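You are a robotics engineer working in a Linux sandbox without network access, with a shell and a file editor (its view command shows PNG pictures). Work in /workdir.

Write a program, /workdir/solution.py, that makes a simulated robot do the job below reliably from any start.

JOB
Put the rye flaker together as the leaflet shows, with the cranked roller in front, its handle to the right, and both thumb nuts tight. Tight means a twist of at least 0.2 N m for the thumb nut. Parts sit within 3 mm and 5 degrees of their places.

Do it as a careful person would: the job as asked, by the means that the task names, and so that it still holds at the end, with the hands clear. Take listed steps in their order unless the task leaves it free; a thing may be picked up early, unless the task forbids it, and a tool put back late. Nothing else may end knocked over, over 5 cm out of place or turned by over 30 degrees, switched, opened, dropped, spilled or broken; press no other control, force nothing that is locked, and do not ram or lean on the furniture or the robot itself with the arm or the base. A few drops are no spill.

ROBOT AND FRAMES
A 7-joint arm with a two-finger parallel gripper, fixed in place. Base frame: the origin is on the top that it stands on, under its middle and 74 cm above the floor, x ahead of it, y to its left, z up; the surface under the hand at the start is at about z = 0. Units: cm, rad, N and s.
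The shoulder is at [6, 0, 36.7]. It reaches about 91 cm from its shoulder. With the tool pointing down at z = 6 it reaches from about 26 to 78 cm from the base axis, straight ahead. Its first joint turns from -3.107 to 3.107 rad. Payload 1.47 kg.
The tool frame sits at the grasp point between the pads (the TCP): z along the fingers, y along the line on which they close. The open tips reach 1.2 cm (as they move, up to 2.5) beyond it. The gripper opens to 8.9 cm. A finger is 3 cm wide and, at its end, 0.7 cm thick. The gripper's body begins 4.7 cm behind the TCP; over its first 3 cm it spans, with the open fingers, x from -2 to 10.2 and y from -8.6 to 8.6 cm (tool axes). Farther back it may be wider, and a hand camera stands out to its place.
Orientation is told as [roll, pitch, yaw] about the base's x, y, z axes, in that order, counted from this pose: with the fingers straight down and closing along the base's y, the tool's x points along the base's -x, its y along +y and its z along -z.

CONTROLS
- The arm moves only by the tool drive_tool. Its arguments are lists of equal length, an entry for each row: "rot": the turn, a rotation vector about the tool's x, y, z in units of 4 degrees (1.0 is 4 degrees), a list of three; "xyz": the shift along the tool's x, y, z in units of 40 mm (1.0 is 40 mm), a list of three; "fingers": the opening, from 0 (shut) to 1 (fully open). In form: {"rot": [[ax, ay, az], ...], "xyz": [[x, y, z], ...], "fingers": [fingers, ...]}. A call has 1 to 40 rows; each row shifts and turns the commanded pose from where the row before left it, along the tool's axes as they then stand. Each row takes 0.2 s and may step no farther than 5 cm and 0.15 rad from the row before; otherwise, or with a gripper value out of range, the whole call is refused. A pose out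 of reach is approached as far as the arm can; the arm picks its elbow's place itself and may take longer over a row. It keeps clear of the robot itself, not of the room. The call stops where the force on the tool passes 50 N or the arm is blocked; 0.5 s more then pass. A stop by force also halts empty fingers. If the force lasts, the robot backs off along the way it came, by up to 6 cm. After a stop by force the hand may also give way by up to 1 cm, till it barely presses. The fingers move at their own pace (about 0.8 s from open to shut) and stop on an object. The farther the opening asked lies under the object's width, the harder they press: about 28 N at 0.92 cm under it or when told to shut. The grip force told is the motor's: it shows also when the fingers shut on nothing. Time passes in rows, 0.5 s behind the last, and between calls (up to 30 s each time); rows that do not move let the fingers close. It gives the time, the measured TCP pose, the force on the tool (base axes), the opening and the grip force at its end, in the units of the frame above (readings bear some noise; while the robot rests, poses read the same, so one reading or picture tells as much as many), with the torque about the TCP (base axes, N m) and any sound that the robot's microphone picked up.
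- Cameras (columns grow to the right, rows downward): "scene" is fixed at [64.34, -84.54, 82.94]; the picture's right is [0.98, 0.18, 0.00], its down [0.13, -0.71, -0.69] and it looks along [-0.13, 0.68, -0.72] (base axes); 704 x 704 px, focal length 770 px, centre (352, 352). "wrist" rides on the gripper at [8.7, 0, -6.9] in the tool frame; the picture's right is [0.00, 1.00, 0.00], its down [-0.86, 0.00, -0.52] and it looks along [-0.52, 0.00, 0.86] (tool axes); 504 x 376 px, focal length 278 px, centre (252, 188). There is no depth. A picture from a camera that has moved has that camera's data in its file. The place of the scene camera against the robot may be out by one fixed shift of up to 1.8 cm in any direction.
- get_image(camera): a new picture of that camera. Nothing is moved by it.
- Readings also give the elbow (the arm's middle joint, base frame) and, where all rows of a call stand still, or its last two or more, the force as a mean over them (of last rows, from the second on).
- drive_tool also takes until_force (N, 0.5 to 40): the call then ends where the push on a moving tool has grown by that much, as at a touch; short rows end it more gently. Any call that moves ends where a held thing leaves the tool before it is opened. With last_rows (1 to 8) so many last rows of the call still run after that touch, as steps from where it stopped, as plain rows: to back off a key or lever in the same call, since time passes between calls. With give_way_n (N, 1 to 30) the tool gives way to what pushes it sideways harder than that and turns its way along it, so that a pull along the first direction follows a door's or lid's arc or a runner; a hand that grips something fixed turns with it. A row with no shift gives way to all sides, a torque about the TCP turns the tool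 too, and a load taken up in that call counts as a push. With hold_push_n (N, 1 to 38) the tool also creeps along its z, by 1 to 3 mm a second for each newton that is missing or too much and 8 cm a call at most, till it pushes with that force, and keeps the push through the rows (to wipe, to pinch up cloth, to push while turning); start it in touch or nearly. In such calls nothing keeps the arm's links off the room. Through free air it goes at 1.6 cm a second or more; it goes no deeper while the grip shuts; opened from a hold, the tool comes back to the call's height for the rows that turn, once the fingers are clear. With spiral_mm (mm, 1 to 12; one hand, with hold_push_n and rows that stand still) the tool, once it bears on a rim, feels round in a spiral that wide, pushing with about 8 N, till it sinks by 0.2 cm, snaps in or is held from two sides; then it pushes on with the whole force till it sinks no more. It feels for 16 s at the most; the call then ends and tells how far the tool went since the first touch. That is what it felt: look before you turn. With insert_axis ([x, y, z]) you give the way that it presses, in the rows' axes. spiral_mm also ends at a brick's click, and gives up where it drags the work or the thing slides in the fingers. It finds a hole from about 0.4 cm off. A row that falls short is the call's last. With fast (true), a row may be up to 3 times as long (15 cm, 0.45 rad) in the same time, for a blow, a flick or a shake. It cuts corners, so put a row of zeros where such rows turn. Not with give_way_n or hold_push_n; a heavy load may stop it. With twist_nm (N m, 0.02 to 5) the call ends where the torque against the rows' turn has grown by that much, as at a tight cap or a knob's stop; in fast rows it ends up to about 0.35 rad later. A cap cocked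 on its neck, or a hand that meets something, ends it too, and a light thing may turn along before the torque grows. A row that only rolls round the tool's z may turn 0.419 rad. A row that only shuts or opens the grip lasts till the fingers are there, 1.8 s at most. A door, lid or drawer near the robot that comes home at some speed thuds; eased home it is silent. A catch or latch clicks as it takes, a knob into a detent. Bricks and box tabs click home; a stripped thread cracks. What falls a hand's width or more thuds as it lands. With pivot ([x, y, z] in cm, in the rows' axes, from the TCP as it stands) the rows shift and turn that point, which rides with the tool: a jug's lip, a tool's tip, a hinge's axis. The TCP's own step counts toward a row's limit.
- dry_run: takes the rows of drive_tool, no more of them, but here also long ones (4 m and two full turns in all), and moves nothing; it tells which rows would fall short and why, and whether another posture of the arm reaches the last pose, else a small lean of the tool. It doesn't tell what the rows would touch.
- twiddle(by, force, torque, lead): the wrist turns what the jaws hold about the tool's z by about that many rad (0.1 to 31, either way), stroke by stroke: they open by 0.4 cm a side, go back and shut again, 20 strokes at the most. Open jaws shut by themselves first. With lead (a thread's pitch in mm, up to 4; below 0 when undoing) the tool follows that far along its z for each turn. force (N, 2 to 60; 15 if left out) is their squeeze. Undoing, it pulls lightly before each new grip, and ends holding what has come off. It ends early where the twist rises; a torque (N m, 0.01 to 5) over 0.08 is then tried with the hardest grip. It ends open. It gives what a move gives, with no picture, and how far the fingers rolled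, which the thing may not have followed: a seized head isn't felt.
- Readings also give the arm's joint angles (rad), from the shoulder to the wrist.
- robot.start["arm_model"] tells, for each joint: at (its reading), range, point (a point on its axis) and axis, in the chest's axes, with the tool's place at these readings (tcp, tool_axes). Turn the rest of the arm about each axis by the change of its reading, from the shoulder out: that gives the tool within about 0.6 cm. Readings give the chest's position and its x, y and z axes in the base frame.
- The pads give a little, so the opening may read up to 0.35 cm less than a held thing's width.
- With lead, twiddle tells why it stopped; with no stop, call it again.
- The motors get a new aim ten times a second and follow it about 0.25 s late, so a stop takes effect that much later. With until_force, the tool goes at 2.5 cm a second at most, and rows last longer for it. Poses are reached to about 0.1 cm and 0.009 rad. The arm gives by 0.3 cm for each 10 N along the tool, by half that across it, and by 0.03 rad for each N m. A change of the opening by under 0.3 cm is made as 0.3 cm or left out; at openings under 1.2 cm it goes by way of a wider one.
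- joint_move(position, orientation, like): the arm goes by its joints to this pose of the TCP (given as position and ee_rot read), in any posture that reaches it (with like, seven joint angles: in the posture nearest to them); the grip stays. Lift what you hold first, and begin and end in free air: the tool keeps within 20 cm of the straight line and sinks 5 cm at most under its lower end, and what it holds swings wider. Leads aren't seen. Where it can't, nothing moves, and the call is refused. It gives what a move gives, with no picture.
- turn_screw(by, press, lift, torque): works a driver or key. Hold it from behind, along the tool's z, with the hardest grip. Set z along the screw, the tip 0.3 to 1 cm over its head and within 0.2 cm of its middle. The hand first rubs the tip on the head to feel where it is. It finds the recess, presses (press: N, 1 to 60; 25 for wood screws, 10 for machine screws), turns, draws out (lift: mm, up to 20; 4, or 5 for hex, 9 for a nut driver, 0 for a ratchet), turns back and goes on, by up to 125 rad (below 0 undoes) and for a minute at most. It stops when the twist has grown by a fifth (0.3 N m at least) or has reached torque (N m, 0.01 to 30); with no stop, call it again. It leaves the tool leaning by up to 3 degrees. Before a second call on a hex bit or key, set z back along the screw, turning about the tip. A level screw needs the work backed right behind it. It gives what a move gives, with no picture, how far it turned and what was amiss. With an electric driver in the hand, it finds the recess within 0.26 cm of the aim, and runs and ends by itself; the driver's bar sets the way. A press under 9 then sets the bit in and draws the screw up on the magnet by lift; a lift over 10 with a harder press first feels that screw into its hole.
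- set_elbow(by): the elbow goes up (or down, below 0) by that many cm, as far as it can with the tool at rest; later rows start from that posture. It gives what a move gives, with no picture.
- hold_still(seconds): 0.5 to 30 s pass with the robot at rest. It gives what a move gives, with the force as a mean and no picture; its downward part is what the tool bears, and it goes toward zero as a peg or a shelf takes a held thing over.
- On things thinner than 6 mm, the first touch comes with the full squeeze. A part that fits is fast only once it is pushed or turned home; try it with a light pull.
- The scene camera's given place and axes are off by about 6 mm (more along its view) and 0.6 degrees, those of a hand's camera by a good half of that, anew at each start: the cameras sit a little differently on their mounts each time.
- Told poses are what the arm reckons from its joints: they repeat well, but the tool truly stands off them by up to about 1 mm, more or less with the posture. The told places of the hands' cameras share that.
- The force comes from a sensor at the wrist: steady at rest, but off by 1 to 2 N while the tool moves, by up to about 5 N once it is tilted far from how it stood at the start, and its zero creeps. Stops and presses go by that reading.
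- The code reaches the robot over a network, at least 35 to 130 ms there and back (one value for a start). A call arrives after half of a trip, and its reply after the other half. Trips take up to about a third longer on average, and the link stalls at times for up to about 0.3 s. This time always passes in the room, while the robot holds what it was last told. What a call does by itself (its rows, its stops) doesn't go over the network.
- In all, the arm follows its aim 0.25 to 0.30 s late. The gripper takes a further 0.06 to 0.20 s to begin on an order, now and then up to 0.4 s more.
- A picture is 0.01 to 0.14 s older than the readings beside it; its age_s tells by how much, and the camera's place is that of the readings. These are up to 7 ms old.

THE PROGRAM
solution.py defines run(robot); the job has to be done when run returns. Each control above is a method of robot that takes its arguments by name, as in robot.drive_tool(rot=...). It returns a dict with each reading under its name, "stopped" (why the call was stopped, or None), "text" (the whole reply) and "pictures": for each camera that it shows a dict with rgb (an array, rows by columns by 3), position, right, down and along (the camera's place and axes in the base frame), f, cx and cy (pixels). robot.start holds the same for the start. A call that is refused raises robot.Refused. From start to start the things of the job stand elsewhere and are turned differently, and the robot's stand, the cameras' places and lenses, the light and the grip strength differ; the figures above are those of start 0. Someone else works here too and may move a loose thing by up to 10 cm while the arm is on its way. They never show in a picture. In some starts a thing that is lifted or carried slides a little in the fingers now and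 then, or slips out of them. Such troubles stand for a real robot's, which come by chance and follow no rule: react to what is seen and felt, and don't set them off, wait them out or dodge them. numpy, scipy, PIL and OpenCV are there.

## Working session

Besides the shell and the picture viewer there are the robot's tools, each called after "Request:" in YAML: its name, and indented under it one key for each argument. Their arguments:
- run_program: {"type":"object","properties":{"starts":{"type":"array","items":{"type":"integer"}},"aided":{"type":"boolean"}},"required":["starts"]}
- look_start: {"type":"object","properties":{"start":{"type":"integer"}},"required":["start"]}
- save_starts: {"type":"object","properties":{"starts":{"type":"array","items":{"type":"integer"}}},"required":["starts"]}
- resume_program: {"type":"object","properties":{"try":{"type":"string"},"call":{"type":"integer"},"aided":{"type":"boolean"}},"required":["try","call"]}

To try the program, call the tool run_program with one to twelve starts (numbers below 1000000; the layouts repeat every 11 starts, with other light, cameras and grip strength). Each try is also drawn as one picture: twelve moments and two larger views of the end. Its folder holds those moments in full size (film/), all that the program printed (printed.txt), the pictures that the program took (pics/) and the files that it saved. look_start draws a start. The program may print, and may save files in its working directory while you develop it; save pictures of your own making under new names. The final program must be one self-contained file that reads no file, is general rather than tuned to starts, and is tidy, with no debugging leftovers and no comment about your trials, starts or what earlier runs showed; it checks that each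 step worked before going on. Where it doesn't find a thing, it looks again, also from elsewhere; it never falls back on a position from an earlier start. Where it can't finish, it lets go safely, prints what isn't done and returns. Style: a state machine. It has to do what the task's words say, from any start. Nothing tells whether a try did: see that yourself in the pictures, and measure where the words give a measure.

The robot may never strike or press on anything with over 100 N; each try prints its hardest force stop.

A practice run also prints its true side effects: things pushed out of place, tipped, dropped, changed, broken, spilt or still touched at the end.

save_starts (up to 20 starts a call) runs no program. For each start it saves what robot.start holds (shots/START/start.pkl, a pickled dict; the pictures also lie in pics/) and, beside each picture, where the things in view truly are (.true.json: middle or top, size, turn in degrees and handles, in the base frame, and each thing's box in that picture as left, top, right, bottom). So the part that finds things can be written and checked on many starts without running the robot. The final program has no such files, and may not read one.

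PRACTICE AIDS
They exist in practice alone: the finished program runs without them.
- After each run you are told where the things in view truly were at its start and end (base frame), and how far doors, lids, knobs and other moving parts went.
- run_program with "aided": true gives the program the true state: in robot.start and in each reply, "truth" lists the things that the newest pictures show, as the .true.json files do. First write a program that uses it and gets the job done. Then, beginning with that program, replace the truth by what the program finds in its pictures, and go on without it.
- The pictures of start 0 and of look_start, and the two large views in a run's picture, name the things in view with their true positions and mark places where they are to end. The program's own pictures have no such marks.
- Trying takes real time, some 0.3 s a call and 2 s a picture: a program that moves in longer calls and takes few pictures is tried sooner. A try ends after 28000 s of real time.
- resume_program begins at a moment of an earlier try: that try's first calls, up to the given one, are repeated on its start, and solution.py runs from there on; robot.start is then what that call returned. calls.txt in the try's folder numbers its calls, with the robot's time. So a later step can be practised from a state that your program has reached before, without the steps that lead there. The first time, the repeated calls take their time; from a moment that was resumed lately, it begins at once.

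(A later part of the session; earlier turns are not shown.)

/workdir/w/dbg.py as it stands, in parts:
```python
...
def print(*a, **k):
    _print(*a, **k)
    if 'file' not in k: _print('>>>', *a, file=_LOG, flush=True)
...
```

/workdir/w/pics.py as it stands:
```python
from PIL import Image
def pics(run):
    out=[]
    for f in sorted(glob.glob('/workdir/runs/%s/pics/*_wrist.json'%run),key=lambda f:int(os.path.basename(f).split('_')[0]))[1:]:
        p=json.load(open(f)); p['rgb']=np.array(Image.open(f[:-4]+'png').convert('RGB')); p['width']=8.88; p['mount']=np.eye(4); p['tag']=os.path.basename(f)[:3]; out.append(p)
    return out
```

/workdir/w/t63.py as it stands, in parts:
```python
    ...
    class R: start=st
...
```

Request:
run_program:
  starts: [130,131,132,133,134,135,136,137,138,139,140]

```text
start 130: the program ran to its end; ended at 1034 s after 498 calls; force stops 0; side effects: none; picture: runs/056_start130/film.png
truly, at the start (base frame, cm): flaker frame middle [37.6, -21.7, 6.9], turned -51.0 degrees; enamel catcher middle [38.2, 18.5, 1.7], turned -133.0 degrees; bronze bearing middle [29.1, -7.9, 1.5], turned 27.0 degrees; black keeper middle [22.3, 10.6, 1.3], turned 50.0 degrees; green panel middle [48.0, 4.9, 3.3], turned -22.0 degrees; bronze bearing middle [51.6, 22.8, 1.5], turned 13.0 degrees; black keeper middle [41.9, -4.5, 1.3], turned -155.0 degrees; green panel middle [50.1, 10.0, 3.3], turned -22.0 degrees; cranked roller middle [73.1, -21.3, 5.4], turned -57.0 degrees; plain roller middle [77.9, -14.6, 7.8], turned -57.0 degrees; top plate middle [56.5, -43.1, 1.1], turned 132.0 degrees; copper hopper middle [73.1, -47.3, 3.6], turned -15.0 degrees; thumb nut middle [61.7, -33.6, 0.8], turned 161.0 degrees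; thumb nut middle [50.0, -26.7, 0.8], turned -28.0 degrees; panel holder middle [49.0, 7.5, 1.1], turned -22.0 degrees
truly, at the end (base frame, cm): flaker frame middle [37.5, -21.7, 6.9], turned -51.0 degrees; enamel catcher middle [38.5, -20.9, 3.1], turned -51.0 degrees; bronze bearing middle [42.1, -23.7, 7.5], turned -51.0 degrees; black keeper middle [42.1, -23.7, 10.3], turned -50.0 degrees; green panel middle [35.4, -23.4, 8.8], turned 129.0 degrees; cranked roller middle [39.6, -24.0, 6.1], turned -51.0 degrees; plain roller middle [40.8, -19.0, 8.5], turned -51.0 degrees; top plate middle [39.3, -20.2, 12.7], turned -51.0 degrees; copper hopper middle [39.3, -20.2, 16.0], turned 130.0 degrees; thumb nut middle [46.1, -20.5, 13.2], turned 84.0 degrees; thumb nut middle [32.5, -20.0, 13.2], turned -78.0 degrees
the flaker is together

start 131: the program ran to its end; ended at 1150 s after 558 calls; force stops 0; side effects: none; picture: runs/056_start131/film.png
truly, at the start (base frame, cm): flaker frame middle [44.6, 5.8, 6.9], turned -118.0 degrees; enamel catcher middle [77.0, 31.1, 1.7], turned 106.0 degrees; bronze bearing middle [65.3, 32.1, 1.5], turned 138.0 degrees; black keeper middle [53.6, 28.5, 1.3], turned -59.0 degrees; green panel middle [55.0, 18.9, 3.3], turned -133.0 degrees; bronze bearing middle [45.6, 30.4, 1.5], turned 84.0 degrees; black keeper middle [37.9, 41.9, 1.3], turned -6.0 degrees; green panel middle [59.1, 15.1, 3.3], turned -133.0 degrees; cranked roller middle [20.0, -6.4, 5.4], turned -158.0 degrees; plain roller middle [25.6, -12.4, 7.8], turned -158.0 degrees; top plate middle [32.2, 24.2, 1.1], turned 171.0 degrees; copper hopper middle [12.6, -28.3, 3.6], turned 121.0 degrees; thumb nut middle [26.9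, 10.3, 0.8], turned -169.0 degrees; thumb nut middle [34.1, -2.8, 0.8], turned -95.0 degrees; panel holder middle [57.1, 17.0, 1.1], turned -133.0 degrees
truly, at the end (base frame, cm): flaker frame middle [44.6, 5.8, 6.9], turned -118.0 degrees; enamel catcher middle [45.7, 5.3, 3.1], turned -118.0 degrees; bronze bearing middle [44.6, 0.9, 7.5], turned 62.0 degrees; green panel middle [42.2, 7.2, 8.8], turned 62.0 degrees; bronze bearing middle [48.7, 8.7, 7.5], turned -118.0 degrees; black keeper middle [48.7, 8.7, 10.3], turned 62.0 degrees; cranked roller middle [43.4, 3.1, 6.1], turned -118.0 degrees; plain roller middle [48.4, 3.8, 8.5], turned 62.0 degrees; top plate middle [46.6, 4.8, 12.7], turned -118.0 degrees; copper hopper middle [46.6, 4.8, 16.0], turned -118.0 degrees; thumb nut middle [49.0, -1.6, 13.2], turned 67.0 degrees; thumb nut middle [44.2, 11.2, 13.2], turned 124.0 degrees; leaflet middle [60.7, -11.2, 13.3], turned -135.0 degrees; roller rest middle [24.2, -8.8, 4.0], turned -159.0 degrees; panel holder middle [57.0, 16.9, 1.1], turned -133.0 degrees
trouble: the bearing has left the fingers
the flaker is together

start 132: the program ran to its end; ended at 1058 s after 533 calls; force stops 0; side effects: none; picture: runs/056_start132/film.png
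truly, at the start (base frame, cm): flaker frame middle [47.2, -15.1, 6.9], turned -49.0 degrees; enamel catcher middle [20.9, -5.9, 1.7], turned -131.0 degrees; bronze bearing middle [38.3, -6.5, 1.5], turned 151.0 degrees; black keeper middle [36.5, 22.7, 1.3], turned -60.0 degrees; green panel middle [43.8, 0.8, 3.3], turned -43.0 degrees; bronze bearing middle [55.8, 4.8, 1.5], turned 35.0 degrees; black keeper middle [46.9, 12.9, 1.3], turned -124.0 degrees; green panel middle [47.6, 4.9, 3.3], turned -43.0 degrees; cranked roller middle [70.9, -22.4, 5.4], turned -43.0 degrees; plain roller middle [74.0, -14.8, 7.8], turned -43.0 degrees; top plate middle [61.9, -38.9, 1.1], turned 44.0 degrees; copper hopper middle [76.5, -44.4, 3.6], turned -41.0 degrees; thumb nut middle [50.2, -29.2, 0.8], turned -90.0 degrees; thumb nut middle [60.1, -24.7, 0.8], turned -52.0 degrees; panel holder middle [45.7, 2.9, 1.1], turned -43.0 degrees; leaflet middle [71.3, 7.7, 13.3], turned -45.0 degrees
truly, at the end (base frame, cm): flaker frame middle [47.2, -15.1, 6.9], turned -49.0 degrees; enamel catcher middle [48.1, -14.2, 3.1], turned -49.0 degrees; bronze bearing middle [51.8, -16.9, 7.5], turned -49.0 degrees; black keeper middle [51.8, -16.9, 10.3], turned 131.0 degrees; green panel middle [45.2, -16.9, 8.8], turned -49.0 degrees; cranked roller middle [49.4, -17.3, 6.1], turned -49.0 degrees; plain roller middle [50.4, -12.3, 8.5], turned 131.0 degrees; top plate middle [48.9, -13.6, 12.7], turned -48.0 degrees; copper hopper middle [48.9, -13.6, 16.0], turned 131.0 degrees; thumb nut middle [42.1, -13.6, 13.2], turned -156.0 degrees; thumb nut middle [55.7, -13.6, 13.2], turned -143.0 degrees; panel holder middle [45.7, 2.8, 1.1], turned -43.0 degrees; roller rest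 middle [71.3, -17.6, 4.0], turned -43.0 degrees; leaflet middle [71.3, 7.7, 13.3], turned -45.0 degrees
the flaker is together

start 133: the program ran to its end; ended at 1039 s after 500 calls; force stops 0; side effects: none; picture: runs/056_start133/film.png
truly, at the start (base frame, cm): flaker frame middle [46.4, -15.0, 6.9], turned 87.0 degrees; enamel catcher middle [81.6, -23.9, 1.7], turned 49.0 degrees; bronze bearing middle [64.4, -5.8, 1.5], turned -8.0 degrees; black keeper middle [52.9, -37.6, 1.3], turned -85.0 degrees; green panel middle [59.4, -25.5, 3.3], turned -180.0 degrees; bronze bearing middle [74.1, -7.5, 1.5], turned 2.0 degrees; black keeper middle [49.6, -1.4, 1.3], turned 121.0 degrees; green panel middle [59.5, -31.0, 3.3], turned -180.0 degrees; cranked roller middle [19.8, -27.6, 5.4], turned 173.0 degrees; plain roller middle [21.8, -35.6, 7.8], turned 173.0 degrees; top plate middle [23.7, -5.8, 1.1], turned -55.0 degrees; copper hopper middle [1.8, -25.0, 3.6], turned -24.0 degrees; thumb nut middle [40.6, -31.0, 0.8], turned 97.0 degrees; thumb nut middle [31.0, -17.6, 0.8], turned -21.0 degrees; leaflet middle [42.1, -51.2, 13.3], turned 180.0 degrees; roller rest middle [22.3, -31.8, 4.0], turned 173.0 degrees
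truly, at the end (base frame, cm): flaker frame middle [46.4, -15.0, 6.9], turned 87.0 degrees; enamel catcher middle [45.2, -14.9, 3.1], turned 87.0 degrees; black keeper middle [44.4, -10.5, 10.3], turned -93.0 degrees; green panel middle [49.1, -15.2, 8.8], turned -93.0 degrees; bronze bearing middle [44.4, -10.5, 7.5], turned -93.0 degrees; cranked roller middle [46.4, -11.9, 6.1], turned 87.0 degrees; plain roller middle [42.1, -14.8, 8.5], turned 87.0 degrees; top plate middle [44.1, -14.8, 12.7], turned -94.0 degrees; copper hopper middle [44.1, -14.9, 16.0], turned -94.0 degrees; thumb nut middle [48.9, -19.7, 13.2], turned -179.0 degrees; thumb nut middle [39.3, -10.1, 13.2], turned 82.0 degrees; panel holder middle [59.4, -28.3, 1.1], turned -179.0 degrees; roller rest middle [22.3, -31.8, 4.0], turned 173.0 degrees; leaflet middle [42.1, -51.2, 13.3], turned 180.0 degrees
the flaker is together

start 134: the program ran to its end; ended at 906 s after 443 calls; force stops 0; side effects: none; picture: runs/056_start134/film.png
truly, at the start (base frame, cm): flaker frame middle [57.7, -0.8, 6.9], turned 152.0 degrees; enamel catcher middle [45.9, 11.7, 1.7], turned 145.0 degrees; bronze bearing middle [34.3, 25.3, 1.5], turned 140.0 degrees; black keeper middle [57.1, 34.6, 1.3], turned -134.0 degrees; green panel middle [68.3, 13.8, 3.3], turned -133.0 degrees; bronze bearing middle [48.1, 26.9, 1.5], turned -97.0 degrees; black keeper middle [56.7, 47.6, 1.3], turned 97.0 degrees; green panel middle [72.4, 10.1, 3.3], turned -133.0 degrees; cranked roller middle [37.9, -17.0, 5.4], turned -116.0 degrees; plain roller middle [46.1, -17.7, 7.8], turned -116.0 degrees; top plate middle [23.5, -1.3, 1.1], turned -20.0 degrees; copper hopper middle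 [24.2, -29.1, 3.6], turned -66.0 degrees; thumb nut middle [31.8, 7.7, 0.8], turned -101.0 degrees; thumb nut middle [38.2, -3.6, 0.8], turned -164.0 degrees; panel holder middle [70.4, 11.9, 1.1], turned -133.0 degrees; roller rest middle [42.6, -16.0, 4.0], turned -116.0 degrees
truly, at the end (base frame, cm): flaker frame middle [57.7, -0.8, 6.9], turned 152.0 degrees; enamel catcher middle [57.1, -1.8, 3.1], turned 151.0 degrees; bronze bearing middle [52.8, -0.6, 7.5], turned 152.0 degrees; green panel middle [58.9, 1.7, 8.8], turned -28.0 degrees; black keeper middle [52.8, -0.6, 10.3], turned 152.0 degrees; cranked roller middle [54.9, 0.6, 6.1], turned 152.0 degrees; plain roller middle [55.6, -4.5, 8.5], turned 151.0 degrees; top plate middle [56.6, -2.7, 12.7], turned -29.0 degrees; copper hopper middle [56.6, -2.8, 16.0], turned -28.0 degrees; thumb nut middle [50.2, -5.1, 13.2], turned 27.0 degrees; thumb nut middle [63.0, -0.4, 13.2], turned -44.0 degrees; panel holder middle [70.4, 12.0, 1.1], turned -133.0 degrees; leaflet middle [68.8, -17.9, 13.3], turned -135.0 degrees; roller rest middle [42.6, -15.9, 4.0], turned -116.0 degrees
the flaker is together

start 135: the program ran to its end; ended at 1180 s after 606 calls; force stops 0; side effects: none; picture: runs/056_start135/film.png
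truly, at the start (base frame, cm): flaker frame middle [37.1, 32.2, 6.9], turned -106.0 degrees; enamel catcher middle [47.4, 64.5, 1.7], turned -14.0 degrees; bronze bearing middle [43.2, 17.4, 1.5], turned 72.0 degrees; black keeper middle [37.5, 71.9, 1.3], turned -21.0 degrees; green panel middle [24.4, 47.8, 3.3], turned -95.0 degrees; bronze bearing middle [18.6, 34.4, 1.5], turned 12.0 degrees; black keeper middle [18.8, 63.3, 1.3], turned 142.0 degrees; green panel middle [29.9, 47.2, 3.3], turned -95.0 degrees; cranked roller middle [37.9, 1.9, 5.4], turned -96.0 degrees; plain roller middle [45.8, 4.0, 7.8], turned -96.0 degrees; top plate middle [23.5, 4.8, 1.1], turned -16.0 degrees; copper hopper middle [25.0, -10.9, 3.6], turned -97.0 degrees; thumb nut middle [9.3, 31.0, 0.8], turned 142.0 degrees; thumb nut middle [28.2, 19.5, 0.8], turned 123.0 degrees; roller rest middle [42.0, 4.4, 4.0], turned -96.0 degrees; leaflet middle [60.9, 30.0, 13.3], turned -90.0 degrees
truly, at the end (base frame, cm): flaker frame middle [37.1, 32.2, 6.9], turned -106.0 degrees; enamel catcher middle [38.3, 31.8, 3.1], turned -106.0 degrees; bronze bearing middle [40.5, 35.8, 7.5], turned -106.0 degrees; black keeper middle [38.1, 27.3, 10.3], turned 74.0 degrees; bronze bearing middle [38.1, 27.3, 7.5], turned -106.0 degrees; black keeper middle [40.5, 35.7, 10.3], turned -106.0 degrees; green panel middle [34.5, 33.0, 8.8], turned -106.0 degrees; cranked roller middle [36.5, 29.2, 6.1], turned -105.0 degrees; plain roller middle [41.2, 30.9, 8.5], turned 74.0 degrees; top plate middle [39.3, 31.5, 12.7], turned 74.0 degrees; copper hopper middle [39.3, 31.5, 16.0], turned 74.0 degrees; thumb nut middle [35.7, 37.3, 13.2], turned 19.0 degrees; thumb nut middle [42.9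, 25.8, 13.2], turned -21.0 degrees; panel holder middle [27.2, 47.5, 1.1], turned -95.0 degrees; leaflet middle [60.9, 30.0, 13.3], turned -90.0 degrees; roller rest middle [41.9, 4.4, 4.0], turned -96.0 degrees
the flaker is together

start 136: the program ran to its end; ended at 1224 s after 638 calls; force stops 0; side effects: none; picture: runs/056_start136/film.png
truly, at the start (base frame, cm): flaker frame middle [55.2, 2.5, 6.9], turned 49.0 degrees; enamel catcher middle [80.1, 26.3, 1.7], turned -92.0 degrees; bronze bearing middle [47.7, 30.2, 1.5], turned -154.0 degrees; black keeper middle [41.8, 25.4, 1.3], turned -161.0 degrees; green panel middle [68.9, 12.7, 3.3], turned -153.0 degrees; bronze bearing middle [58.4, 24.3, 1.5], turned 76.0 degrees; black keeper middle [73.6, 39.8, 1.3], turned -129.0 degrees; green panel middle [71.4, 7.8, 3.3], turned -153.0 degrees; cranked roller middle [39.2, -15.2, 5.4], turned -135.0 degrees; plain roller middle [46.7, -18.5, 7.8], turned -135.0 degrees; top plate middle [25.4, 10.9, 1.1], turned 124.0 degrees; copper hopper middle [20.7, -17.5, 3.6], turned -134.0 degrees; thumb nut middle [43.4, 12.1, 0.8], turned -109.0 degrees; thumb nut middle [40.4, 8.1, 0.8], turned 162.0 degrees
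truly, at the end (base frame, cm): flaker frame middle [55.3, 2.5, 6.9], turned 49.0 degrees; enamel catcher middle [54.3, 3.3, 3.1], turned 49.0 degrees; green panel middle [57.3, 0.7, 8.8], turned -131.0 degrees; bronze bearing middle [56.5, 7.3, 7.5], turned 49.0 degrees; black keeper middle [56.5, 7.3, 10.3], turned -132.0 degrees; green panel middle [49.9, 7.4, 8.8], turned 49.0 degrees; cranked roller middle [57.0, 4.9, 6.1], turned 49.0 degrees; plain roller middle [52.1, 5.5, 8.5], turned 49.0 degrees; top plate middle [53.5, 4.0, 12.7], turned 49.0 degrees; copper hopper middle [53.6, 4.1, 16.0], turned -131.0 degrees; thumb nut middle [54.4, -2.7, 13.2], turned -4.0 degrees; thumb nut middle [52.7, 10.8, 13.2], turned -141.0 degrees; leaflet middle [71.1, -14.3, 13.3], turned -133.0 degrees; panel holder middle [70.1, 10.2, 1.1], turned -153.0 degrees; roller rest middle [44.0, -15.7, 4.0], turned -136.0 degrees
trouble: the bearing has left the fingers
trouble: the nut has left the fingers
the flaker is together

start 137: the program ran to its end; ended at 1003 s after 512 calls; force stops 0; side effects: none; picture: runs/056_start137/film.png
truly, at the start (base frame, cm): flaker frame middle [34.9, -40.6, 6.9], turned 97.0 degrees; enamel catcher middle [65.9, -51.8, 1.7], turned 65.0 degrees; bronze bearing middle [66.7, -22.0, 1.5], turned -123.0 degrees; black keeper middle [59.9, -27.8, 1.3], turned 90.0 degrees; green panel middle [52.7, -35.9, 3.3], turned -179.0 degrees; bronze bearing middle [72.9, -31.6, 1.5], turned -6.0 degrees; black keeper middle [42.4, -9.3, 1.3], turned 65.0 degrees; green panel middle [52.9, -41.4, 3.3], turned -179.0 degrees; cranked roller middle [10.5, -37.2, 5.4], turned 179.0 degrees; plain roller middle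 [13.4, -44.9, 7.8], turned 179.0 degrees; top plate middle [9.7, -23.8, 1.1], turned -105.0 degrees; copper hopper middle [0.0, -46.0, 3.6], turned -81.0 degrees; thumb nut middle [29.6, -26.9, 0.8], turned -2.0 degrees; thumb nut middle [34.5, -28.7, 0.8], turned 173.0 degrees; roller rest middle [13.4, -41.0, 4.0], turned 179.0 degrees; leaflet middle [34.4, -60.2, 13.3], turned -178.0 degrees
truly, at the end (base frame, cm): flaker frame middle [34.9, -40.6, 6.9], turned 97.0 degrees; enamel catcher middle [33.7, -40.6, 3.1], turned 97.0 degrees; black keeper middle [32.1, -36.5, 10.3], turned 96.0 degrees; green panel middle [37.6, -40.3, 8.8], turned 97.0 degrees; bronze bearing middle [32.2, -36.4, 7.5], turned -83.0 degrees; cranked roller middle [34.3, -37.5, 6.1], turned 97.0 degrees; plain roller middle [30.7, -41.1, 8.5], turned -83.0 degrees; top plate middle [32.7, -40.9, 12.7], turned -84.0 degrees; copper hopper middle [32.7, -40.8, 16.0], turned -84.0 degrees; thumb nut middle [27.0, -36.9, 13.2], turned 85.0 degrees; thumb nut middle [38.2, -44.7, 13.2], turned -115.0 degrees; panel holder middle [52.8, -38.6, 1.1], turned -179.0 degrees; leaflet middle [34.4, -60.2, 13.3], turned -178.0 degrees; roller rest middle [13.4, -41.0, 4.0], turned 179.0 degrees
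the flaker is together

start 138: the program ran to its end; ended at 1335 s after 601 calls; force stops 0; side effects: none; picture: runs/056_start138/film.png
truly, at the start (base frame, cm): flaker frame middle [38.0, -32.8, 6.9], turned -175.0 degrees; enamel catcher middle [70.1, -37.6, 1.7], turned 58.0 degrees; bronze bearing middle [33.1, -16.2, 1.5], turned -1.0 degrees; black keeper middle [32.0, -7.0, 1.3], turned 139.0 degrees; green panel middle [52.5, -32.6, 3.3], turned 180.0 degrees; bronze bearing middle [72.4, -25.7, 1.5], turned -123.0 degrees; black keeper middle [33.2, -47.5, 1.3], turned 114.0 degrees; green panel middle [52.5, -38.1, 3.3], turned 180.0 degrees; cranked roller middle [10.2, -35.6, 5.4], turned -170.0 degrees; plain roller middle [14.5, -42.7, 7.8], turned -170.0 degrees; top plate middle [14.1, -19.4, 1.1], turned 33.0 degrees; copper hopper middle [-3.8, -35.6, 3.6], turned -178.0 degrees; thumb nut middle [28.1, -19.0, 0.8], turned 79.0 degrees; thumb nut middle [24.8, -31.6, 0.8], turned -77.0 degrees; roller rest middle [13.8, -38.9, 4.0], turned -170.0 degrees; panel holder middle [52.5, -35.3, 1.1], turned 180.0 degrees
truly, at the end (base frame, cm): flaker frame middle [38.0, -32.8, 6.9], turned -175.0 degrees; enamel catcher middle [38.0, -34.1, 3.1], turned -175.0 degrees; bronze bearing middle [42.6, -34.7, 7.5], turned -175.0 degrees; black keeper middle [33.8, -35.5, 10.3], turned -175.0 degrees; bronze bearing middle [33.8, -35.5, 7.5], turned 5.0 degrees; black keeper middle [42.5, -34.7, 10.3], turned -174.0 degrees; green panel middle [37.7, -30.1, 8.8], turned 5.0 degrees; cranked roller middle [35.0, -33.4, 6.1], turned -175.0 degrees; plain roller middle [38.4, -37.1, 8.5], turned 5.0 degrees; top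 plate middle [38.1, -35.1, 12.7], turned -175.0 degrees; copper hopper middle [38.1, -35.1, 16.0], turned 5.0 degrees; thumb nut middle [34.2, -40.6, 13.2], turned -93.0 degrees; thumb nut middle [42.2, -29.6, 13.2], turned 98.0 degrees; roller rest middle [13.8, -38.8, 4.0], turned -170.0 degrees; panel holder middle [54.6, -26.3, 1.1], turned 165.0 degrees; leaflet middle [38.7, -61.1, 13.3], turned -180.0 degrees
trouble: the panel has left the fingers
trouble: the panel has left the fingers
trouble: the plate has left the fingers
the flaker is together

start 139: the program ran to its end; ended at 1026 s after 523 calls; force stops 0; side effects: none; picture: runs/056_start139/film.png
truly, at the start (base frame, cm): flaker frame middle [54.7, -29.4, 6.9], turned 178.0 degrees; enamel catcher middle [76.0, -28.8, 1.7], turned 100.0 degrees; bronze bearing middle [38.6, -35.6, 1.5], turned -168.0 degrees; black keeper middle [46.8, -44.7, 1.3], turned -65.0 degrees; green panel middle [70.9, -36.3, 3.3], turned 176.0 degrees; bronze bearing middle [67.4, -16.7, 1.5], turned -99.0 degrees; black keeper middle [76.4, -10.5, 1.3], turned -117.0 degrees; green panel middle [70.6, -41.7, 3.3], turned 176.0 degrees; cranked roller middle [23.6, -37.5, 5.4], turned -180.0 degrees; plain roller middle [26.7, -45.1, 7.8], turned -180.0 degrees; top plate middle [25.6, -25.7, 1.1], turned -74.0 degrees; copper hopper middle [5.7, -41.8, 3.6], turned -66.0 degrees; thumb nut middle [45.8, -15.9, 0.8], turned 180.0 degrees; thumb nut middle [44.4, -30.3, 0.8], turned -50.0 degrees; roller rest middle [26.6, -41.3, 4.0], turned -180.0 degrees; leaflet middle [50.3, -59.5, 13.3], turned 179.0 degrees
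truly, at the end (base frame, cm): flaker frame middle [54.7, -29.4, 6.9], turned 178.0 degrees; enamel catcher middle [54.6, -30.6, 3.1], turned 178.0 degrees; bronze bearing middle [50.2, -31.6, 7.5], turned -2.0 degrees; black keeper middle [59.0, -31.8, 10.3], turned -2.0 degrees; green panel middle [54.7, -26.7, 8.8], turned 178.0 degrees; bronze bearing middle [59.0, -31.8, 7.5], turned -2.0 degrees; black keeper middle [50.2, -31.6, 10.3], turned -1.0 degrees; cranked roller middle [51.6, -29.6, 6.1], turned 178.0 degrees; plain roller middle [54.5, -33.8, 8.5], turned 178.0 degrees; top plate middle [54.6, -31.7, 12.7], turned -2.0 degrees; copper hopper middle [54.6, -31.7, 16.0], turned -1.0 degrees; thumb nut middle [59.2, -26.7, 13.2], turned -9.0 degrees; thumb nut middle [49.9, -36.6, 13.2], turned 106.0 degrees; panel holder middle [70.8, -38.8, 1.1], turned 176.0 degrees; roller rest middle [26.6, -41.1, 4.0], turned -179.0 degrees; leaflet middle [50.3, -59.5, 13.3], turned 179.0 degrees
trouble: the bearing is no longer before the fingers
the flaker is together

start 140: the program ran to its end; ended at 1151 s after 549 calls; force stops 0; side effects: none; picture: runs/056_start140/film.png
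truly, at the start (base frame, cm): flaker frame middle [42.3, -33.3, 6.9], turned -165.0 degrees; enamel catcher middle [75.0, -45.5, 1.7], turned 161.0 degrees; bronze bearing middle [50.7, -12.0, 1.5], turned -128.0 degrees; black keeper middle [67.0, -30.2, 1.3], turned 125.0 degrees; green panel middle [60.4, -37.7, 3.3], turned -169.0 degrees; bronze bearing middle [61.6, -22.8, 1.5], turned -59.0 degrees; black keeper middle [56.0, -1.6, 1.3], turned 78.0 degrees; green panel middle [61.4, -43.1, 3.3], turned -169.0 degrees; cranked roller middle [15.2, -36.7, 5.4], turned -164.0 degrees; plain roller middle [20.2, -43.3, 7.8], turned -164.0 degrees; top plate middle [16.4, -17.3, 1.1], turned -108.0 degrees; copper hopper middle [-2.3, -36.4, 3.6], turned -50.0 degrees; thumb nut middle [24.5, -28.5, 0.8], turned 173.0 degrees; thumb nut middle [30.0, -37.9, 0.8], turned -158.0 degrees; panel holder middle [60.9, -40.4, 1.1], turned -169.0 degrees; roller rest middle [19.1, -39.5, 4.0], turned -164.0 degrees
truly, at the end (base frame, cm): flaker frame middle [42.3, -33.3, 6.9], turned -165.0 degrees; enamel catcher middle [42.6, -34.5, 3.1], turned -165.0 degrees; bronze bearing middle [47.1, -34.4, 7.5], turned 15.0 degrees; black keeper middle [38.6, -36.6, 10.3], turned -165.0 degrees; green panel middle [41.6, -30.6, 8.8], turned 15.0 degrees; bronze bearing middle [38.6, -36.6, 7.5], turned 15.0 degrees; black keeper middle [47.1, -34.4, 10.3], turned -165.0 degrees; cranked roller middle [39.3, -34.3, 6.1], turned -165.0 degrees; plain roller middle [43.3, -37.5, 8.5], turned -165.0 degrees; top plate middle [42.9, -35.5, 12.7], turned 15.0 degrees; copper hopper middle [42.9, -35.5, 16.0], turned 15.0 degrees; thumb nut middle [39.8, -41.6, 13.2], turned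 -2.0 degrees; thumb nut middle [45.9, -29.4, 13.2], turned 24.0 degrees; roller rest middle [19.1, -39.4, 4.0], turned -164.0 degrees; leaflet middle [37.6, -59.3, 13.3], turned 178.0 degrees; panel holder middle [60.9, -40.4, 1.1], turned -169.0 degrees
trouble: the catcher has left the fingers
the flaker is together
```

```bash
cd /workdir && ls runs/056_start138 && cat > w/t97.py <<'EOF'
import numpy as np
D={130:"F 37.5 -21.7 -51;c 38.5 -20.9 3.1 -51;b 42.1 -23.7 7.5 -51;k 42.1 -23.7 10.3 -50;g 35.4 -23.4 8.8 129;C 39.6 -24.0 6.1 -51;r 40.8 -19.0 8.5 -51;p 39.3 -20.2 12.7 -51;h 39.3 -20.2 16 130;n 46.1 -20.5 13.2 0;n 32.5 -20.0 13.2 0",
131:"F 44.6 5.8 -118;c 45.7 5.3 3.1 -118;b 44.6 0.9 7.5 62;g 42.2 7.2 8.8 62;b 48.7 8.7 7.5 -118;k 48.7 8.7 10.3 62;C 43.4 3.1 6.1 -118;r 48.4 3.8 8.5 62;p 46.6 4.8 12.7 -118;h 46.6 4.8 16 -118;n 49 -1.6 13.2 0;n 44.2 11.2 13.2 0",
132:"F 47.2 -15.1 -49;c 48.1 -14.2 3.1 -49;b 51.8 -16.9 7.5 -49;k 51.8 -16.9 10.3 131;g 45.2 -16.9 8.8 -49;C 49.4 -17.3 6.1 -49;r 50.4 -12.3 8.5 131;p 48.9 -13.6 12.7 -48;h 48.9 -13.6 16 131;n 42.1 -13.6 13.2 0;n 55.7 -13.6 13.2 0",
133:"F 46.4 -15 87;c 45.2 -14.9 3.1 87;k 44.4 -10.5 10.3 -93;g 49.1 -15.2 8.8 -93;b 44.4 -10.5 7.5 -93;C 46.4 -11.9 6.1 87;r 42.1 -14.8 8.5 87;p 44.1 -14.8 12.7 -94;h 44.1 -14.9 16 -94;n 48.9 -19.7 13.2 0;n 39.3 -10.1 13.2 0",
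134:"F 57.7 -0.8 152;c 57.1 -1.8 3.1 151;b 52.8 -0.6 7.5 152;g 58.9 1.7 8.8 -28;k 52.8 -0.6 10.3 152;C 54.9 0.6 6.1 152;r 55.6 -4.5 8.5 151;p 56.6 -2.7 12.7 -29;h 56.6 -2.8 16 -28;n 50.2 -5.1 13.2 0;n 63 -0.4 13.2 0",
135:"F 37.1 32.2 -106;c 38.3 31.8 3.1 -106;b 40.5 35.8 7.5 -106;k 38.1 27.3 10.3 74;b 38.1 27.3 7.5 -106;k 40.5 35.7 10.3 -106;g 34.5 33 8.8 -106;C 36.5 29.2 6.1 -105;r 41.2 30.9 8.5 74;p 39.3 31.5 12.7 74;h 39.3 31.5 16 74;n 35.7 37.3 13.2 0;n 42.9 25.8 13.2 0",
136:"F 55.3 2.5 49;c 54.3 3.3 3.1 49;g 57.3 0.7 8.8 -131;b 56.5 7.3 7.5 49;k 56.5 7.3 10.3 -132;g 49.9 7.4 8.8 49;C 57 4.9 6.1 49;r 52.1 5.5 8.5 49;p 53.5 4 12.7 49;h 53.6 4.1 16 -131;n 54.4 -2.7 13.2 0;n 52.7 10.8 13.2 0",
137:"F 34.9 -40.6 97;c 33.7 -40.6 3.1 97;k 32.1 -36.5 10.3 96;g 37.6 -40.3 8.8 97;b 32.2 -36.4 7.5 -83;C 34.3 -37.5 6.1 97;r 30.7 -41.1 8.5 -83;p 32.7 -40.9 12.7 -84;h 32.7 -40.8 16 -84;n 27 -36.9 13.2 0;n 38.2 -44.7 13.2 0",
138:"F 38 -32.8 -175;c 38 -34.1 3.1 -175;b 42.6 -34.7 7.5 -175;k 33.8 -35.5 10.3 -175;b 33.8 -35.5 7.5 5;k 42.5 -34.7 10.3 -174;g 37.7 -30.1 8.8 5;C 35 -33.4 6.1 -175;r 38.4 -37.1 8.5 5;p 38.1 -35.1 12.7 -175;h 38.1 -35.1 16 5;n 34.2 -40.6 13.2 0;n 42.2 -29.6 13.2 0",
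139:"F 54.7 -29.4 178;c 54.6 -30.6 3.1 178;b 50.2 -31.6 7.5 -2;k 59 -31.8 10.3 -2;g 54.7 -26.7 8.8 178;b 59 -31.8 7.5 -2;k 50.2 -31.6 10.3 -1;C 51.6 -29.6 6.1 178;r 54.5 -33.8 8.5 178;p 54.6 -31.7 12.7 -2;h 54.6 -31.7 16 -1;n 59.2 -26.7 13.2 0;n 49.9 -36.6 13.2 0",
140:"F 42.3 -33.3 -165;c 42.6 -34.5 3.1 -165;b 47.1 -34.4 7.5 15;k 38.6 -36.6 10.3 -165;g 41.6 -30.6 8.8 15;b 38.6 -36.6 7.5 15;k 47.1 -34.4 10.3 -165;C 39.3 -34.3 6.1 -165;r 43.3 -37.5 8.5 -165;p 42.9 -35.5 12.7 15;h 42.9 -35.5 16 15;n 39.8 -41.6 13.2 0;n 45.9 -29.4 13.2 0"}
S={'c':[(0,-1,3.0)],'b':[(4.4,0,7.5),(-4.4,0,7.5)],'k':[(4.4,0,10.25),(-4.4,0,10.25)],'g':[(0,5,8.8),(0,-5,8.8)],'C':[(2.95,-2.05,6.15)],'r':[(0,2.05,8.5)],'p':[(0,0,12.7)],'h':[(0,0,16)],'n':[(4.5,5.1,13.2),(-4.5,-5.1,13.2)]}
for s,t in D.items():
    it=[x.split() for x in t.split(';')]; x,y,a=map(float,it[0][1:]); c,n=np.cos(np.radians(a)),np.sin(np.radians(a)); R=np.array([[c,-n,0],[n,c,0],[0,0,1]]); o=np.array([x,y,0])+R@(0,2.25,0); out=[]
    for k,*v in it[1:]:
        v=np.array(v,float); d=min(np.linalg.norm(R.T@(v[:3]-o)-q) for q in S[k]); per=360 if k in 'cC' else 180
        out.append((d,k,0 if k=='n' else abs((v[3]-a+per/2)%per-per/2)))
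    print(s,'worst %.2f cm (%s)'%max(out)[:2],'catcher %.2f'%out[0][0],'worst turn',max(o[2] for o in out))
EOF
python3 w/t97.py
```

```text
calls.txt
film
film.png
pics
printed.txt
solution.py
130 worst 0.17 cm (C) catcher 0.10 worst turn 1.0
131 worst 0.13 cm (c) catcher 0.13 worst turn 0.0
132 worst 0.16 cm (C) catcher 0.14 worst turn 1.0
133 worst 0.16 cm (C) catcher 0.12 worst turn 1.0
134 worst 0.22 cm (C) catcher 0.14 worst turn 1.0
135 worst 0.12 cm (k) catcher 0.11 worst turn 1.0
136 worst 0.18 cm (r) catcher 0.12 worst turn 1.0
137 worst 0.21 cm (C) catcher 0.19 worst turn 1.0
138 worst 0.17 cm (C) catcher 0.16 worst turn 1.0
139 worst 0.18 cm (C) catcher 0.12 worst turn 1.0
140 worst 0.21 cm (C) catcher 0.10 worst turn 0.0
```

View /workdir/runs/056_start138/film.png

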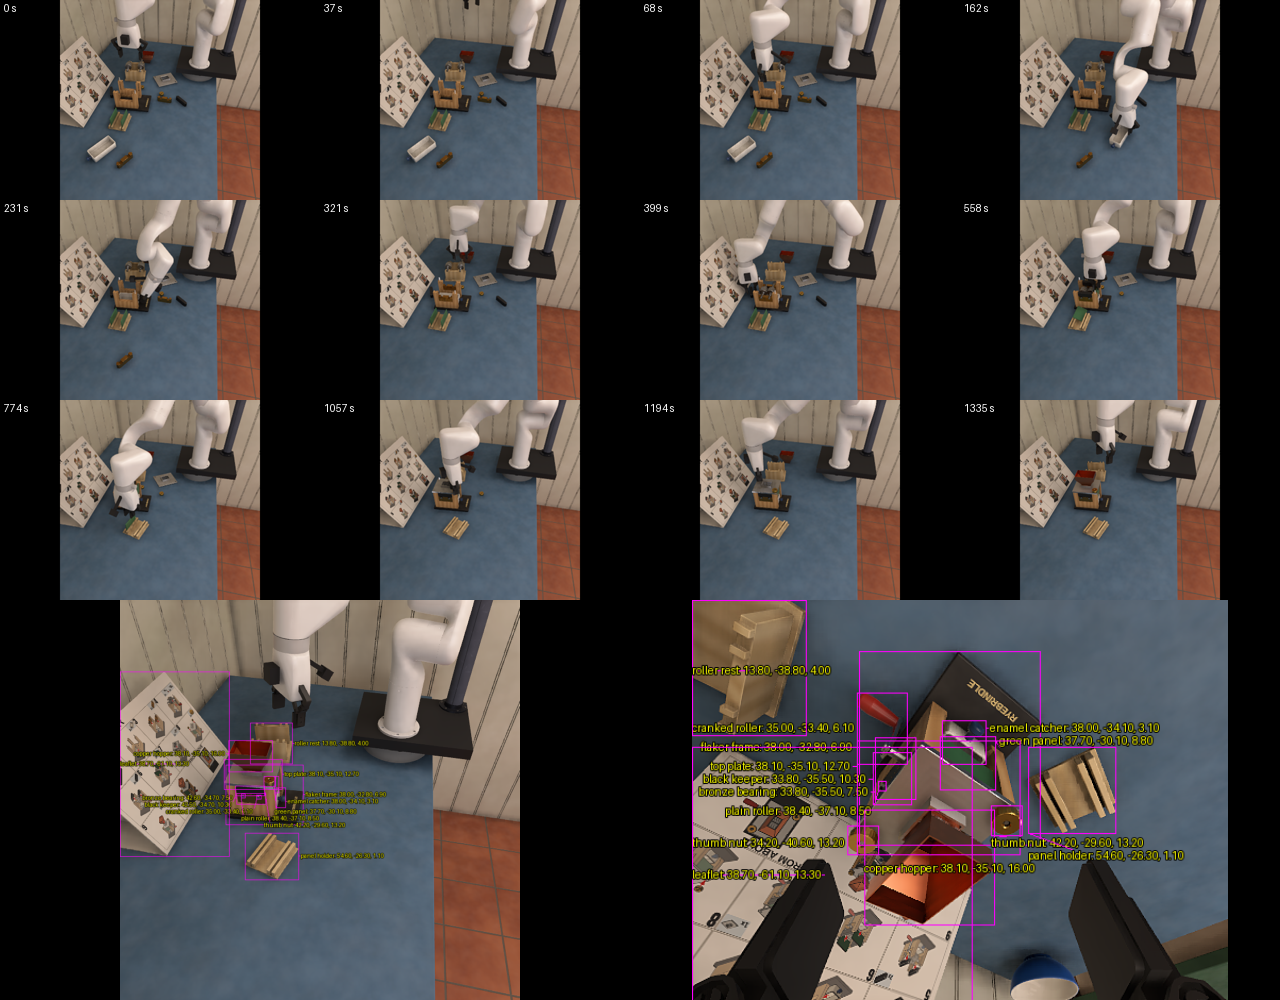

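```bash
cd /workdir && cat w/t73.py; python3 w/t73.py 056_start138 560 780 w/a.png; head -3 runs/056_start138/calls.txt | cut -c1-250
```

```text
exec(open('/workdir/w/L.py').read()); exec(open('/workdir/w/pics.py').read())
run,a,b=sys.argv[1],float(sys.argv[2]),float(sys.argv[3])
calls=[l.split() for l in open('/workdir/runs/%s/calls.txt'%run)]
times=[(int(c[0]),float(c[1])) for c in calls if c[3]=='get_image']
P=pics(run); ims=[]
for p,(n,t) in zip(P,times):
    if a<=t<=b:
        v=View(p); T=v.told@inverse(HAND_CAMERA)
        print(p['tag'],'call',n,t,T[:3,3],'tilt %d'%np.degrees(np.arccos(min(1,-T[2,2]))))
        im=cv2.resize(p['rgb'][...,::-1],None,fx=.66,fy=.66); cv2.putText(im,'%s %ds'%(p['tag'],t),(5,20),0,.6,(0,255,255),2); ims.append(im)
while len(ims)%4: ims.append(ims[0]*0)
cv2.imwrite(sys.argv[4],np.vstack([np.hstack(ims[i:i+4]) for i in range(0,len(ims),4)]))
356 call 318 560.9 [ 37.89 -30.09  20.68] tilt 0
369 call 330 616.0 [ 55.05 -26.48  26.38] tilt 5
372 call 333 619.7 [ 49.17 -28.11  26.31] tilt 5
376 call 336 625.3 [ 53.19 -20.58  26.35] tilt 5
379 call 339 642.1 [ 50.33 -28.68  20.84] tilt 5
382 call 342 646.1 [ 52.14 -25.71  20.85] tilt 5
387 call 346 660.2 [ 50.45 -26.82   9.75] tilt 0
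391 call 350 670.8 [ 51.   -24.54  10.95] tilt 10
394 call 353 673.4 [ 50.92 -25.32   8.02] tilt 8
398 call 357 678.4 [ 50.72 -25.87   4.02] tilt 8
406 call 365 693.0 [54.17 -9.68 26.31] tilt 5
410 call 368 696.7 [ 49.02 -12.99  26.35] tilt 5
413 call 371 702.3 [50.66 -4.55 26.35] tilt 5
416 call 374 717.7 [50.97 -8.95 20.85] tilt 5
419 call 377 721.8 [51.49 -5.54 20.84] tilt 5
424 call 381 736.2 [49.15 -0.81  7.3 ] tilt 44
427 call 384 738.8 [49.31 -2.8   5.21] tilt 45
431 call 388 743.6 [49.76 -5.53  2.32] tilt 45
439 call 395 756.3 [ 54.56 -26.61   9.72] tilt 44
448 call 404 770.9 [ 53.96 -28.58  14.04] tilt 0
452 call 407 773.7 [ 53.98 -28.77  10.98] tilt 0
456 call 411 778.4 [ 54.01 -28.76   7.09] tilt 0
1 1.8 s drive_tool
2 2.6 s drive_tool
3 6.0 s joint_move
```

View /workdir/w/a.png

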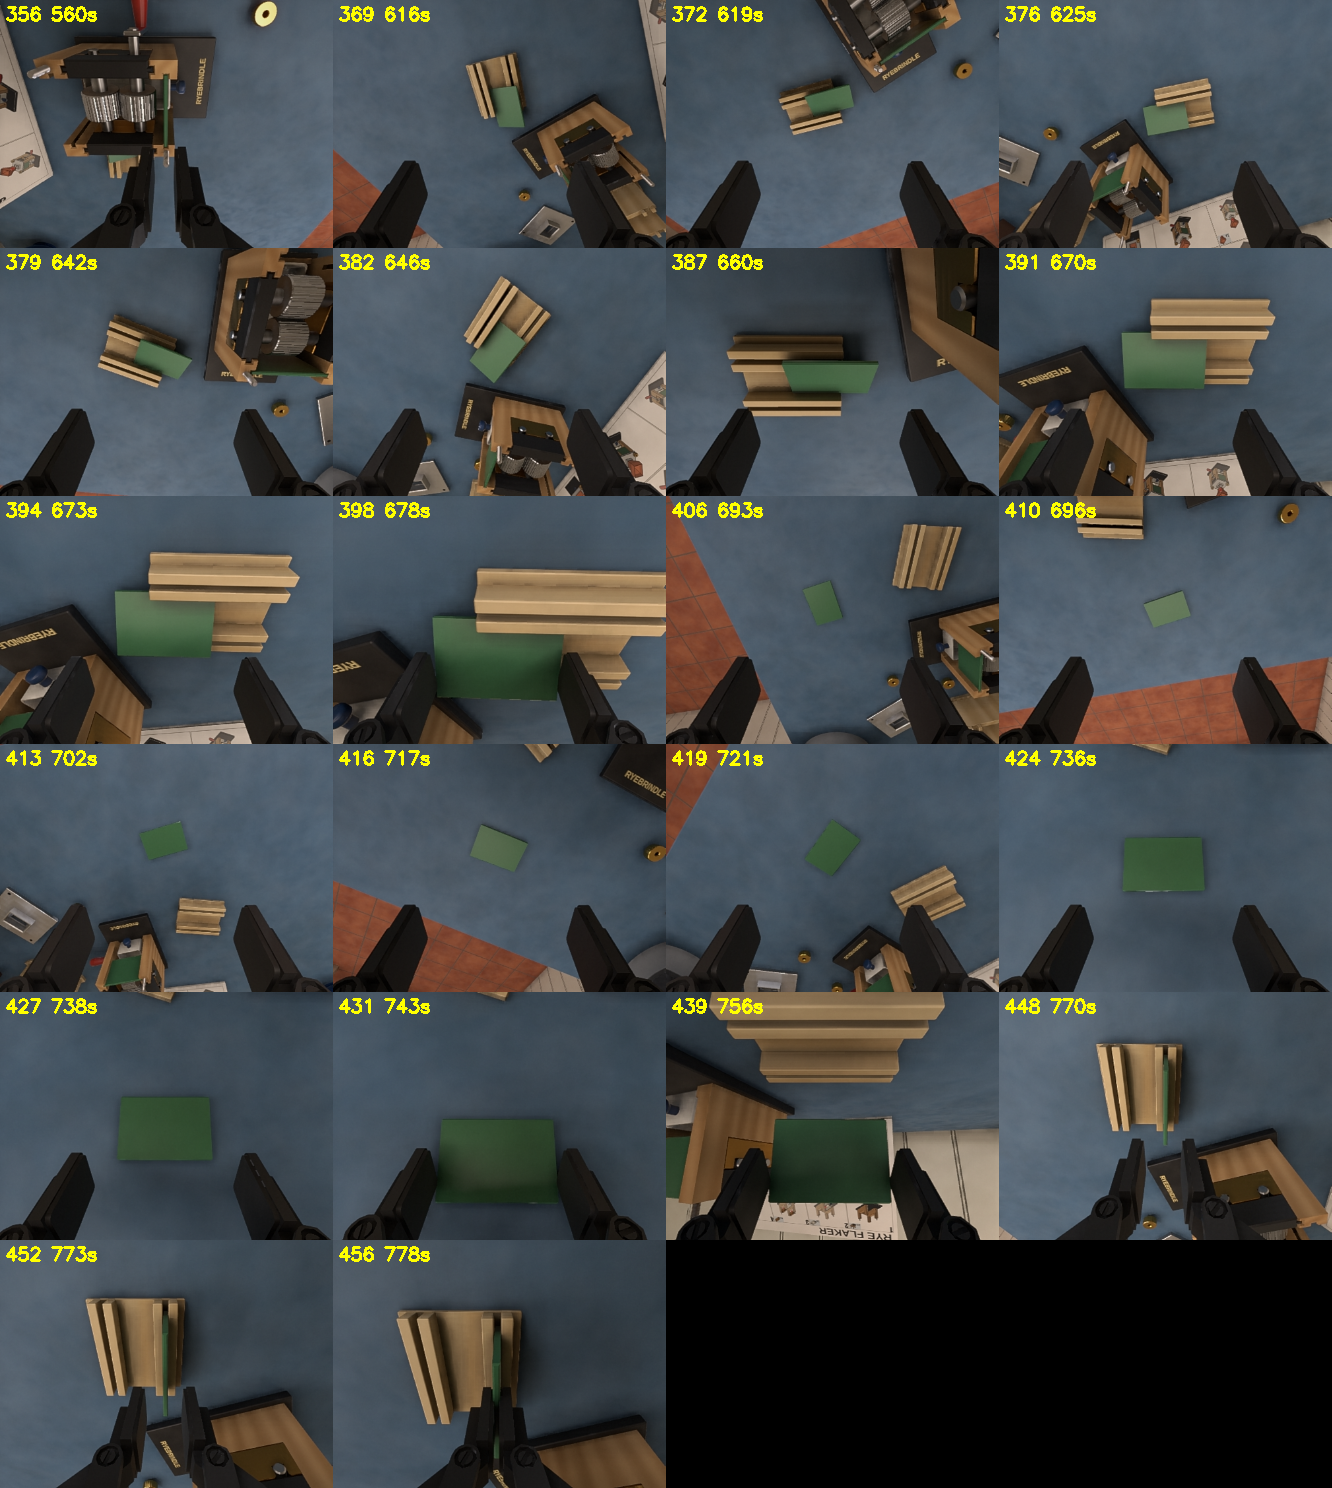

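```bash
cd /workdir && sed -n 292,332p runs/056_start138/calls.txt | tr '\n' ';'; echo; ls runs/056_start138/pics | grep -v json | sed -n '60,110p' | tr '\n' ' '; ls runs/056_start138/film; python3 w/t73.py 056_start138 505 620 w/a.png
```

```text
292 498.9 s drive_tool;293 502.1 s joint_move;294 502.1 s get_image;295 528.6 s drive_tool;296 529.9 s joint_move;297 530.0 s get_image;298 531.5 s drive_tool;299 533.0 s drive_tool;300 533.1 s get_image;301 535.4 s drive_tool;302 536.9 s drive_tool;303 538.0 s drive_tool;304 538.0 s get_image;305 539.6 s drive_tool;306 541.2 s drive_tool;307 545.5 s joint_move;308 547.0 s drive_tool;309 548.2 s drive_tool;310 548.3 s get_image;311 550.1 s drive_tool;312 550.2 s get_image;313 551.8 s drive_tool;314 556.2 s drive_tool;315 557.9 s drive_tool;316 558.7 s drive_tool;317 560.8 s drive_tool;318 560.9 s get_image;319 592.1 s drive_tool;320 596.6 s joint_move;321 597.9 s drive_tool;322 600.7 s drive_tool;323 603.6 s drive_tool;324 604.5 s drive_tool;325 610.0 s drive_tool;326 611.8 s drive_tool;327 613.5 s drive_tool;328 614.5 s drive_tool;329 615.9 s joint_move;330 616.0 s get_image;331 616.9 s drive_tool;332 619.6 s joint_move;
273_wrist.png 277_wrist.png 280_wrist.png 284_wrist.png 290_wrist.png 293_wrist.png 299_wrist.png 302_wrist.png 305_wrist.png 309_wrist.png 317_wrist.png 320_wrist.png 323_wrist.png 327_wrist.png 330_wrist.png 334_wrist.png 337_wrist.png 341_wrist.png 347_wrist.png 349_wrist.png 356_wrist.png 369_wrist.png 372_wrist.png 376_wrist.png 379_wrist.png 382_wrist.png 387_wrist.png 391_wrist.png 394_wrist.png 398_wrist.png 406_wrist.png 410_wrist.png 413_wrist.png 416_wrist.png 419_wrist.png 424_wrist.png 427_wrist.png 431_wrist.png 439_wrist.png 448_wrist.png 452_wrist.png 456_wrist.png 462_wrist.png 464_wrist.png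 470_wrist.png 474_wrist.png 477_wrist.png 482_wrist.png 490_wrist.png 493_wrist.png 496_wrist.png 00_0s.png
01_37s.png
02_68s.png
03_162s.png
04_231s.png
05_321s.png
06_399s.png
07_558s.png
08_774s.png
09_1057s.png
10_1194s.png
11_1335s.png
334 call 297 530.0 [ 52.52 -38.22  13.96] tilt 0
337 call 300 533.1 [ 52.64 -38.15  10.98] tilt 0
341 call 304 538.0 [ 52.42 -38.18   6.99] tilt 0
347 call 310 548.3 [ 37.82 -29.96  21.85] tilt 0
349 call 312 550.2 [ 37.84 -30.04  20.51] tilt 0
356 call 318 560.9 [ 37.89 -30.09  20.68] tilt 0
369 call 330 616.0 [ 55.05 -26.48  26.38] tilt 5
372 call 333 619.7 [ 49.17 -28.11  26.31] tilt 5
```

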